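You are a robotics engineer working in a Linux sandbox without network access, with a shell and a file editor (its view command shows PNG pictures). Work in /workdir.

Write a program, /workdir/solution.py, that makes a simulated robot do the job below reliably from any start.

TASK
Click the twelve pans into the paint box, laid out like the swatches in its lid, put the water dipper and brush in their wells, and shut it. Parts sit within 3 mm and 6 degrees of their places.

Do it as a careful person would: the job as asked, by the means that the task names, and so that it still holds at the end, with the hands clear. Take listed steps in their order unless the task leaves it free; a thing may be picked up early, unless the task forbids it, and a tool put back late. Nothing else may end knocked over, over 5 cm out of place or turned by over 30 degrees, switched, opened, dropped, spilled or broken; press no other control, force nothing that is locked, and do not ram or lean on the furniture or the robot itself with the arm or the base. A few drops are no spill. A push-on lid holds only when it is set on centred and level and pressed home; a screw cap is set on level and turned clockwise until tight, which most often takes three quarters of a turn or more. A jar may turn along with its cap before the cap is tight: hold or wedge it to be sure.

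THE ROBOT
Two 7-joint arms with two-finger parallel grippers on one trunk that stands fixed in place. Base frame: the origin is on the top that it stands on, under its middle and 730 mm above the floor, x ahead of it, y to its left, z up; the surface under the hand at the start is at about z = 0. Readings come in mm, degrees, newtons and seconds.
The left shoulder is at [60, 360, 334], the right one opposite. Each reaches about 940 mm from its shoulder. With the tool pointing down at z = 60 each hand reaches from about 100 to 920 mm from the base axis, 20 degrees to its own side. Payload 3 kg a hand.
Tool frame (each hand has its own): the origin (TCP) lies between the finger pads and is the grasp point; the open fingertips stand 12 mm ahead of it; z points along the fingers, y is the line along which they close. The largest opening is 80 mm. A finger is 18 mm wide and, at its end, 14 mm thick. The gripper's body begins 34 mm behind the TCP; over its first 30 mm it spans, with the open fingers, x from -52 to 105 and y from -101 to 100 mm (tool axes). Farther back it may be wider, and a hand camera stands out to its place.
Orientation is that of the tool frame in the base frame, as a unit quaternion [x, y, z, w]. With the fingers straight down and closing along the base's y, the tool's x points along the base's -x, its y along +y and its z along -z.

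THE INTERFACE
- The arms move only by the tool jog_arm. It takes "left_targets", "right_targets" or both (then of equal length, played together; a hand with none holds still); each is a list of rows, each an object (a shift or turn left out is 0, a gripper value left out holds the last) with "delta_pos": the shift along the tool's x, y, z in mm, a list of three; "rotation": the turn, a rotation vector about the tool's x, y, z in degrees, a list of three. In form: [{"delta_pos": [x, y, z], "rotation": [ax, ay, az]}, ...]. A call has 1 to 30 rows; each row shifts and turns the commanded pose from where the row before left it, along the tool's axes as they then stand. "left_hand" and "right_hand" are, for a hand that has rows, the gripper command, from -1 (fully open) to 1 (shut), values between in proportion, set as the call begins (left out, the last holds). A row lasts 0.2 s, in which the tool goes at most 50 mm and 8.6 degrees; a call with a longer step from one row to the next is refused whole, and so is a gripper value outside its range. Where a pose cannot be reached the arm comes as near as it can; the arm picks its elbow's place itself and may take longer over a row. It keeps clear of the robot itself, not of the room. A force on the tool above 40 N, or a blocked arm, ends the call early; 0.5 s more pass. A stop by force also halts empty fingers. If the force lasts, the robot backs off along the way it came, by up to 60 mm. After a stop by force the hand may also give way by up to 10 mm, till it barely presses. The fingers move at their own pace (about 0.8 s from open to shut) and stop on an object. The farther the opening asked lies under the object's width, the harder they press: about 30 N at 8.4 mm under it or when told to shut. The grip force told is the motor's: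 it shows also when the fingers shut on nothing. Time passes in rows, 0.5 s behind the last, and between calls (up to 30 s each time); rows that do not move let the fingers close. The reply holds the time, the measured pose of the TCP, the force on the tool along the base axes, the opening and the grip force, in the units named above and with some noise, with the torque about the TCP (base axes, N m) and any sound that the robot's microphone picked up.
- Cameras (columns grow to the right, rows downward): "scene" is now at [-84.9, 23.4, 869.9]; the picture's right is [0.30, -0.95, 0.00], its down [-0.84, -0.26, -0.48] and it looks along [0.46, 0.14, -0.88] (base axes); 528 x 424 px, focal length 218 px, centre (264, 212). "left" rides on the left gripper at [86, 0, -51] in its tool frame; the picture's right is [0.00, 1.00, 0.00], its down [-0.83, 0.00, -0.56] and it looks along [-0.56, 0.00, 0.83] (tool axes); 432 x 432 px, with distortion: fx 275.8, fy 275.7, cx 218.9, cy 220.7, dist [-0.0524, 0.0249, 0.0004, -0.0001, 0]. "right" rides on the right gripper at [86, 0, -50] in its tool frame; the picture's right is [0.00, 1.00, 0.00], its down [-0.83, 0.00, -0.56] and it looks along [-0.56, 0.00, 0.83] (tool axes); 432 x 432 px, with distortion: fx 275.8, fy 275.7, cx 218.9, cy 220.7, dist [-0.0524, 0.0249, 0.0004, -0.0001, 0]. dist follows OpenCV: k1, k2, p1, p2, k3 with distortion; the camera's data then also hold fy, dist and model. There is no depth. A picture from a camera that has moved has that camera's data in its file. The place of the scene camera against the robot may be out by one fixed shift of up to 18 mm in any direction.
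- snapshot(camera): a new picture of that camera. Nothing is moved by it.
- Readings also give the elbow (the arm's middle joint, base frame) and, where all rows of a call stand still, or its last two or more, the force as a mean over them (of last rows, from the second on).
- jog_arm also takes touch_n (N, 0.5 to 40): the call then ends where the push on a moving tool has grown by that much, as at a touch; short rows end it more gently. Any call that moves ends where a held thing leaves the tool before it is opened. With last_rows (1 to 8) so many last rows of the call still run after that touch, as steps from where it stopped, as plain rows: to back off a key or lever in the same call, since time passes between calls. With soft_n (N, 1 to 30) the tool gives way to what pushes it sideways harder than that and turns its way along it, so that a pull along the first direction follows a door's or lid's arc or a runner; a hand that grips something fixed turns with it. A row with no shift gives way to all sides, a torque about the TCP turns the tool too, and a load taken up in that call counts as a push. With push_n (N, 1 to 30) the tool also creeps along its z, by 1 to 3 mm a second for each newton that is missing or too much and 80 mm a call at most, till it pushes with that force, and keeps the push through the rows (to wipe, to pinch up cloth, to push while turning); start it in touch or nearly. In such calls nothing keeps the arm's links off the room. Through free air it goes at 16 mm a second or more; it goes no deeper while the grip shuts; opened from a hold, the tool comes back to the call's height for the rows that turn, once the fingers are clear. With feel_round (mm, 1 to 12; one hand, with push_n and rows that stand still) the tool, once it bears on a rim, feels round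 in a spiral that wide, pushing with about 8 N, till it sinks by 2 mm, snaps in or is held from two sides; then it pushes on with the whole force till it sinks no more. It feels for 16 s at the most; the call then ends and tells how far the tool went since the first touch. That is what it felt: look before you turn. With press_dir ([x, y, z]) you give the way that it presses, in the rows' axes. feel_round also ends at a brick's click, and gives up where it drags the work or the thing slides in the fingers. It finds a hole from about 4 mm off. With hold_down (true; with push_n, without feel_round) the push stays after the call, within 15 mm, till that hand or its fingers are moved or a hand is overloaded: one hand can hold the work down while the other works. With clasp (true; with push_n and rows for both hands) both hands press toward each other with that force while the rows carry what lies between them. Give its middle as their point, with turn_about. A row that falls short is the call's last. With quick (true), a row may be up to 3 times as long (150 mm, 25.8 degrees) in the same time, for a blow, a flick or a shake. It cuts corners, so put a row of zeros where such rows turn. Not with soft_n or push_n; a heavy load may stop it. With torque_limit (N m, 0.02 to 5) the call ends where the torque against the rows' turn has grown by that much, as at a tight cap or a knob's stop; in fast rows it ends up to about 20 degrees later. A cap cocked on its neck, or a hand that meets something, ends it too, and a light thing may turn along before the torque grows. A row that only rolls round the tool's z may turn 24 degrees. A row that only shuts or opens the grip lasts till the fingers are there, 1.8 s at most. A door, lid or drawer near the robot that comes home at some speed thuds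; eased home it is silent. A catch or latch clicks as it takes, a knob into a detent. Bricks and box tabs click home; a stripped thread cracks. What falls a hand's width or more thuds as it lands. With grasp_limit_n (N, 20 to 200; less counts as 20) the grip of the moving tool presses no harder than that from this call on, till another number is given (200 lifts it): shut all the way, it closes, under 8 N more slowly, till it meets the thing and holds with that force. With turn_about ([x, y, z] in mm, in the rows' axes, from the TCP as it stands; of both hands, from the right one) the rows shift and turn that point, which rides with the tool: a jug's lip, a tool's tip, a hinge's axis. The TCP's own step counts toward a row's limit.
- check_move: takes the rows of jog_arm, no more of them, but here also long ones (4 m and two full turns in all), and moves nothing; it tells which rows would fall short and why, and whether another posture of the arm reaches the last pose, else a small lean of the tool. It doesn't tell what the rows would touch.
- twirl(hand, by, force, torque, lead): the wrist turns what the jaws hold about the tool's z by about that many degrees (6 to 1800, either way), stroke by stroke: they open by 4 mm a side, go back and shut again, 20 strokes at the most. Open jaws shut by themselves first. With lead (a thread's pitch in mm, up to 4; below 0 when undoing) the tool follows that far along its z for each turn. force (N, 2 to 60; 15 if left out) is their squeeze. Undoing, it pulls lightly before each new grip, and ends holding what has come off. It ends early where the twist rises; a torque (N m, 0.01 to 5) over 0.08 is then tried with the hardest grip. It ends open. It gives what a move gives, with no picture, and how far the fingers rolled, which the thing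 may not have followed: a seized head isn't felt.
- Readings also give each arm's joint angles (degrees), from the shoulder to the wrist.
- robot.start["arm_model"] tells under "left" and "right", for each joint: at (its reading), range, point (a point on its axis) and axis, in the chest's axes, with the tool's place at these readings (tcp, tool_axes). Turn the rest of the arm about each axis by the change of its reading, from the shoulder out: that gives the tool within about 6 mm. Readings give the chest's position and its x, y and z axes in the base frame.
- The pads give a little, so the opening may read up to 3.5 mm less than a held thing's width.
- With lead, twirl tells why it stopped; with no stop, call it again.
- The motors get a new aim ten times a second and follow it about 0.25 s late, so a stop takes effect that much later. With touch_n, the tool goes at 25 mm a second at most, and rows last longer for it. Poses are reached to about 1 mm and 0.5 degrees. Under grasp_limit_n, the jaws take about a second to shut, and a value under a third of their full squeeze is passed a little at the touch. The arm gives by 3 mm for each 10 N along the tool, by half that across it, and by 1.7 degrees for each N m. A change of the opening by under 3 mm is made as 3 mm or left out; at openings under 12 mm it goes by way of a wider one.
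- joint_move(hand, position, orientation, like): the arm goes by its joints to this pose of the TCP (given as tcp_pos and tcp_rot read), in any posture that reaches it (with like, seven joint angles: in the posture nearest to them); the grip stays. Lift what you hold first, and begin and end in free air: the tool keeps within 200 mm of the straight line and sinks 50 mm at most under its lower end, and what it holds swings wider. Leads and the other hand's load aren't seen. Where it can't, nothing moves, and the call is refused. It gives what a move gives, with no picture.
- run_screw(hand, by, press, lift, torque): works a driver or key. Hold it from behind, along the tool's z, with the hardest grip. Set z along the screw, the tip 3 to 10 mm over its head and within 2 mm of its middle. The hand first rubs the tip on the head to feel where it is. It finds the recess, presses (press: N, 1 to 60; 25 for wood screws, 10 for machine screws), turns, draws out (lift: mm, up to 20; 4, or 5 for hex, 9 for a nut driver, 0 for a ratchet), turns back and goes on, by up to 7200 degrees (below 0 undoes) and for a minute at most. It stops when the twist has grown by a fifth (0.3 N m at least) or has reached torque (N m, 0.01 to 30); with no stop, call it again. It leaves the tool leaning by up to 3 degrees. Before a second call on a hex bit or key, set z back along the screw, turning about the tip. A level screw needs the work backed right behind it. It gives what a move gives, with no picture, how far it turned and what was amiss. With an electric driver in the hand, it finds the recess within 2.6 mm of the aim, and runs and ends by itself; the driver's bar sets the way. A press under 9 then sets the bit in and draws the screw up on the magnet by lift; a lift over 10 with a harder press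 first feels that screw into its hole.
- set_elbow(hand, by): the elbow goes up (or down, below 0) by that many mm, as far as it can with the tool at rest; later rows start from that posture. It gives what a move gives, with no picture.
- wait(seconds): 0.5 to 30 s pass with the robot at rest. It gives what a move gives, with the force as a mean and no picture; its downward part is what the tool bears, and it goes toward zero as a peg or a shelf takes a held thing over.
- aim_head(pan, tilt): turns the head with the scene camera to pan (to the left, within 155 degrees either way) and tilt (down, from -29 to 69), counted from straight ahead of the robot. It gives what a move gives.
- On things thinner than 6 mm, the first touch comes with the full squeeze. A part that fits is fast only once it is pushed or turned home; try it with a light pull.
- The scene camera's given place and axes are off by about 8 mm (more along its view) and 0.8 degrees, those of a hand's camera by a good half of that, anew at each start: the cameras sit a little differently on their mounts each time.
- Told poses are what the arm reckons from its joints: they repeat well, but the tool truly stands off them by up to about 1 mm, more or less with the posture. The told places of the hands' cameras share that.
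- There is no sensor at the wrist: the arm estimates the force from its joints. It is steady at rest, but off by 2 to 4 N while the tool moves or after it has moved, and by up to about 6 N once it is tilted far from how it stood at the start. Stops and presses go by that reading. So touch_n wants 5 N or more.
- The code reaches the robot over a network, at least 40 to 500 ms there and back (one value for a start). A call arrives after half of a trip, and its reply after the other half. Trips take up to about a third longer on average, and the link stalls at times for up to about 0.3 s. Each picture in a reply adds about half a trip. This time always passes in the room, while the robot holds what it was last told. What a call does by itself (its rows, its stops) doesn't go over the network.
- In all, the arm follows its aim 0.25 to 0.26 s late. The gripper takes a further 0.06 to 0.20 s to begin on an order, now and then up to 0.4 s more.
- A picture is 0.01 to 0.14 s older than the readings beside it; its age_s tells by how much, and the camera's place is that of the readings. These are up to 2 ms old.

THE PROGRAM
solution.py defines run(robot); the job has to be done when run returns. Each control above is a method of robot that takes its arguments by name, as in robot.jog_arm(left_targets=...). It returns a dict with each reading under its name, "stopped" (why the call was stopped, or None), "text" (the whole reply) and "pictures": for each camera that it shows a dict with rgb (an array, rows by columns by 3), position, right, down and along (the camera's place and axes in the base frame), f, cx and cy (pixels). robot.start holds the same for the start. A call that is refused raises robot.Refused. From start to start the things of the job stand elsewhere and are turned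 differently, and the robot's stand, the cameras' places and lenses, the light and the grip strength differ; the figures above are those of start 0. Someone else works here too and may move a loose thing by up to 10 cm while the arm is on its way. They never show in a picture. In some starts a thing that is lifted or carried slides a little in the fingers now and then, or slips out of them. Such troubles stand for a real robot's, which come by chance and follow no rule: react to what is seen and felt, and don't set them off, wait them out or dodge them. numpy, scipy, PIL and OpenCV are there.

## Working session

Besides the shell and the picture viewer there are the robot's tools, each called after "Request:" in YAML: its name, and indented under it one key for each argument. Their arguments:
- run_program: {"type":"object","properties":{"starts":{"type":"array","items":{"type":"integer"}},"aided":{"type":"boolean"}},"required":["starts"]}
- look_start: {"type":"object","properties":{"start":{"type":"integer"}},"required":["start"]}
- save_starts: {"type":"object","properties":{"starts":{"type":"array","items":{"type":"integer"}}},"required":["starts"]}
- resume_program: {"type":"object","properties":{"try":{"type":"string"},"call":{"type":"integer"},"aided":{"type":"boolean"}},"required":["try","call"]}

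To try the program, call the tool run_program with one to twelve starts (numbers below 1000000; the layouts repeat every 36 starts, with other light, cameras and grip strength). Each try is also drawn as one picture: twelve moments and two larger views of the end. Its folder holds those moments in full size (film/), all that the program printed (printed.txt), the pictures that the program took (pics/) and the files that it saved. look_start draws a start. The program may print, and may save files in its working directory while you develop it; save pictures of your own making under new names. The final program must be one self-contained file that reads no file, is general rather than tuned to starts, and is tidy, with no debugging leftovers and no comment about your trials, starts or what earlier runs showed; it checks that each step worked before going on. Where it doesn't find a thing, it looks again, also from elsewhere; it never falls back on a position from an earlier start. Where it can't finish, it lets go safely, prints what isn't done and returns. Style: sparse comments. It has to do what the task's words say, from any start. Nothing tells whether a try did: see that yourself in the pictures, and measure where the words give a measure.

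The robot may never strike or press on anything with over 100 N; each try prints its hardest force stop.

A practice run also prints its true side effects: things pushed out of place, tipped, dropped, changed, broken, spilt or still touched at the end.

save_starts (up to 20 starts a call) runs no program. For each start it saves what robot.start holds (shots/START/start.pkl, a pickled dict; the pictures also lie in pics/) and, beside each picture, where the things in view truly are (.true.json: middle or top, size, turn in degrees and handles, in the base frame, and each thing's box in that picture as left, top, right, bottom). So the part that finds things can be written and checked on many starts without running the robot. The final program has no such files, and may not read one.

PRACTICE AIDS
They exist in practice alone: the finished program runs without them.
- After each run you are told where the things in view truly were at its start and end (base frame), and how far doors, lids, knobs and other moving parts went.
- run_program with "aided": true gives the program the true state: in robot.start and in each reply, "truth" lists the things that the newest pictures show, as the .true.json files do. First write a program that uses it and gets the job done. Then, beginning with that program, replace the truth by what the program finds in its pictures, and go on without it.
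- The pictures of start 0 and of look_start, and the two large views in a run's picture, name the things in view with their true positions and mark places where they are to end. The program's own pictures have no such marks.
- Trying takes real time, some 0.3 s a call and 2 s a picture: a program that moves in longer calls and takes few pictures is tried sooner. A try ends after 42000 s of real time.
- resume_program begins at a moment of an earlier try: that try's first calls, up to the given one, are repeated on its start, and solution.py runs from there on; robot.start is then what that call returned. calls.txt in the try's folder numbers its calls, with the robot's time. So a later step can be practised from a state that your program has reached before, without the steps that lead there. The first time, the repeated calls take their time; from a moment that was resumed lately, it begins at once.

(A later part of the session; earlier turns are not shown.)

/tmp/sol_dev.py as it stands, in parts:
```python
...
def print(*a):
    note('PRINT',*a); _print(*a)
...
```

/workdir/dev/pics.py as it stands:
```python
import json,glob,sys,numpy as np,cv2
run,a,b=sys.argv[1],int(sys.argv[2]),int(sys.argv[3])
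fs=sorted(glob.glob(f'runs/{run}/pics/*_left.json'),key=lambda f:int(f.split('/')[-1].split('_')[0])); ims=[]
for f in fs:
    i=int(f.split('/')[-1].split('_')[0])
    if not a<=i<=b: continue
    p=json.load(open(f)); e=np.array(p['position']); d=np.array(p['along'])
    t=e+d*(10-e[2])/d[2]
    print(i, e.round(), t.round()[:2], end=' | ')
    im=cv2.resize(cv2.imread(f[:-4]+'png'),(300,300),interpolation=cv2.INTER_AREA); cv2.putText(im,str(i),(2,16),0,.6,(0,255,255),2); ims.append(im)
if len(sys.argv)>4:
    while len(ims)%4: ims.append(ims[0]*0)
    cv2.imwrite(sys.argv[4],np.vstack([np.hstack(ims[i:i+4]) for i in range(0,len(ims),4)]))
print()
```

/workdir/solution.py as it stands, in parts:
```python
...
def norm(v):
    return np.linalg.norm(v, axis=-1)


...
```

```bash
cd /workdir && python3 - <<'P'
import numpy as np
# box xy, yaw; dipper, brush, yellow..black
E={172:'551 100 -180 478 78 551 148 629 56 606 56 582 56 559 56 535 56 512 56 629 106 605 106 582 106 558 106 535 106 511 106',
173:'451 100 -180 378 78 450 149 529 56 505 56 482 56 458 56 435 56 411 56 529 106 505 106 482 106 458 106 435 106 411 106',
174:'530 149 -168 464 112 519 197 615 122 592 117 569 112 547 107 524 102 501 97 605 171 582 166 559 161 536 156 513 151 490 146',
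175:'551 100 -180 477 78 551 149 629 56 605 56 582 56 558 56 535 56 511 56 629 106 605 106 582 106 558 106 535 106 511 106',
176:'557 65 148 484 85 583 106 599 -13 580 -1 560 12 540 24 520 37 500 49 626 29 606 41 586 54 566 66 547 79 527 92',
177:'440 187 -167 374 151 428 235 526 163 503 157 480 152 457 147 434 141 411 136 515 211 492 206 469 201 446 195 423 190 400 185',
178:'451 100 -180 377 78 450 149 529 56 505 56 482 56 458 56 435 56 411 56 529 106 505 106 482 106 458 106 435 106 411 106',
180:'492 170 36 539 231 522 132 403 160 422 174 441 188 460 201 479 215 498 229 432 120 451 134 470 147 489 161 508 175 527 189',
181:'451 100 180 377 78 450 149 529 56 505 56 482 56 458 56 435 56 411 56 529 106 505 106 482 106 458 106 435 106 411 106',
182:'577 199 -6 652 214 573 151 504 251 527 249 550 246 574 244 597 241 621 239 499 201 522 199 545 197 569 194 592 192 616 190',
191:'451 100 -180 377 78 450 148 529 56 505 56 482 56 458 56 435 56 411 56 529 106 505 106 482 106 458 106 435 106 411 106',
194:'568 132 9 636 166 577 85 484 163 507 167 530 171 553 175 576 178 600 182 492 114 515 118 538 122 561 125 584 129 608 133'}
W=np.array([(73,22),(0,-49)]+[(-78+23.5*i,y) for y in(44,-6) for i in range(6)])
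for s,t in E.items():
    v=np.array(t.split(),float); a=np.radians(v[2]); R=np.array([[np.cos(a),-np.sin(a)],[np.sin(a),np.cos(a)]])
    print(s,'worst %.1f mm'%np.linalg.norm((v[3:].reshape(-1,2)-v[:2])@R-W,axis=1).max(),end='; ')
P
echo; python3 dev/pics.py 038_start180 690 900; cmp solution.py runs/038_start180/solution.py && echo same file; cp solution.py dev/solution_run038.py
```

```text
172 worst 1.0 mm; 173 worst 1.0 mm; 174 worst 0.9 mm; 175 worst 1.0 mm; 176 worst 1.1 mm; 177 worst 1.9 mm; 178 worst 1.0 mm; 180 worst 2.0 mm; 181 worst 1.0 mm; 182 worst 1.3 mm; 191 worst 1.4 mm; 194 worst 1.9 mm; 
698 [383. 189. 121.] [441. 229.] | 703 [215. 282. 133.] [223. 286.] | 709 [365. 174. 125.] [426. 216.] | 726 [390. 152. 122.] [449. 193.] | 732 [491. 171. 222.] [489. 169.] | 737 [265. 362. 133.] [247. 375.] | 744 [224. 340. 143.] [212. 319.] | 759 [300.  87. 152.] [298.  87.] | 764 [222. 130. 117.] [285.  94.] | 775 [370. 141. 106.] [422. 174.] | 793 [368. 141. 122.] [430. 180.] | 797 [148. -25. 153.] [146. -24.] | 800 [148. -21. 153.] [162. -42.] | 807 [142.  44. 118.] [159. -28.] | 818 [466. 184. 106.] [518. 216.] | 827 [466. 186. 129.] [530. 226.] | 830 [724. -17. 185.] [724. -19.] | 833 [737. -41. 185.] [737. -43.] | 838 [654. -10. 114.] [720. -33.] | 848 [593. 187. 102.] [542. 145.] | 859 [594. 189. 127.] [528. 136.] | 862 [476. 187. 212.] [476. 178.] | 
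same file
```

View /workdir/runs/038_start180/film.png

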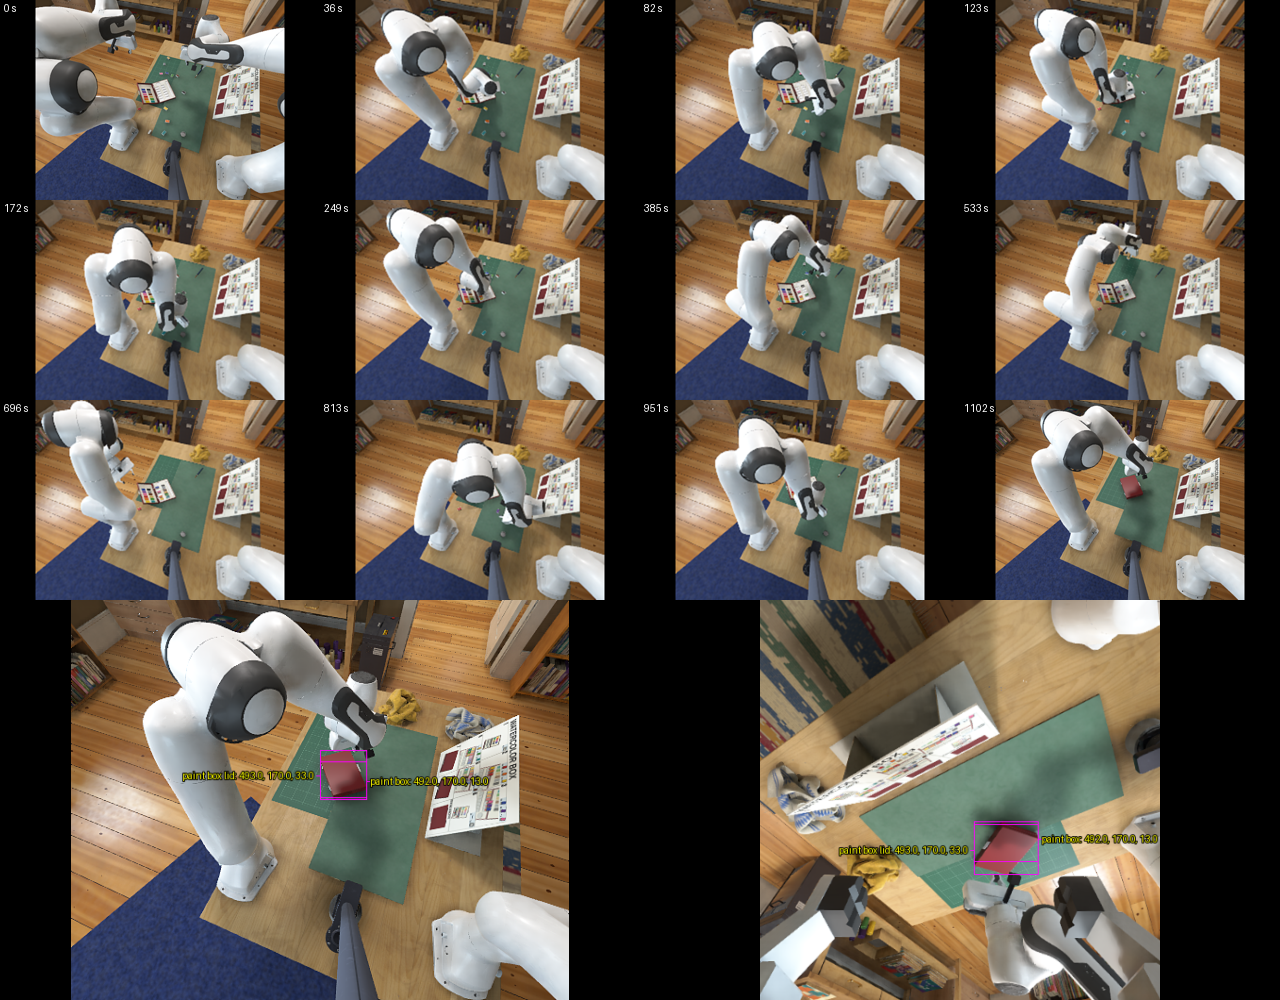

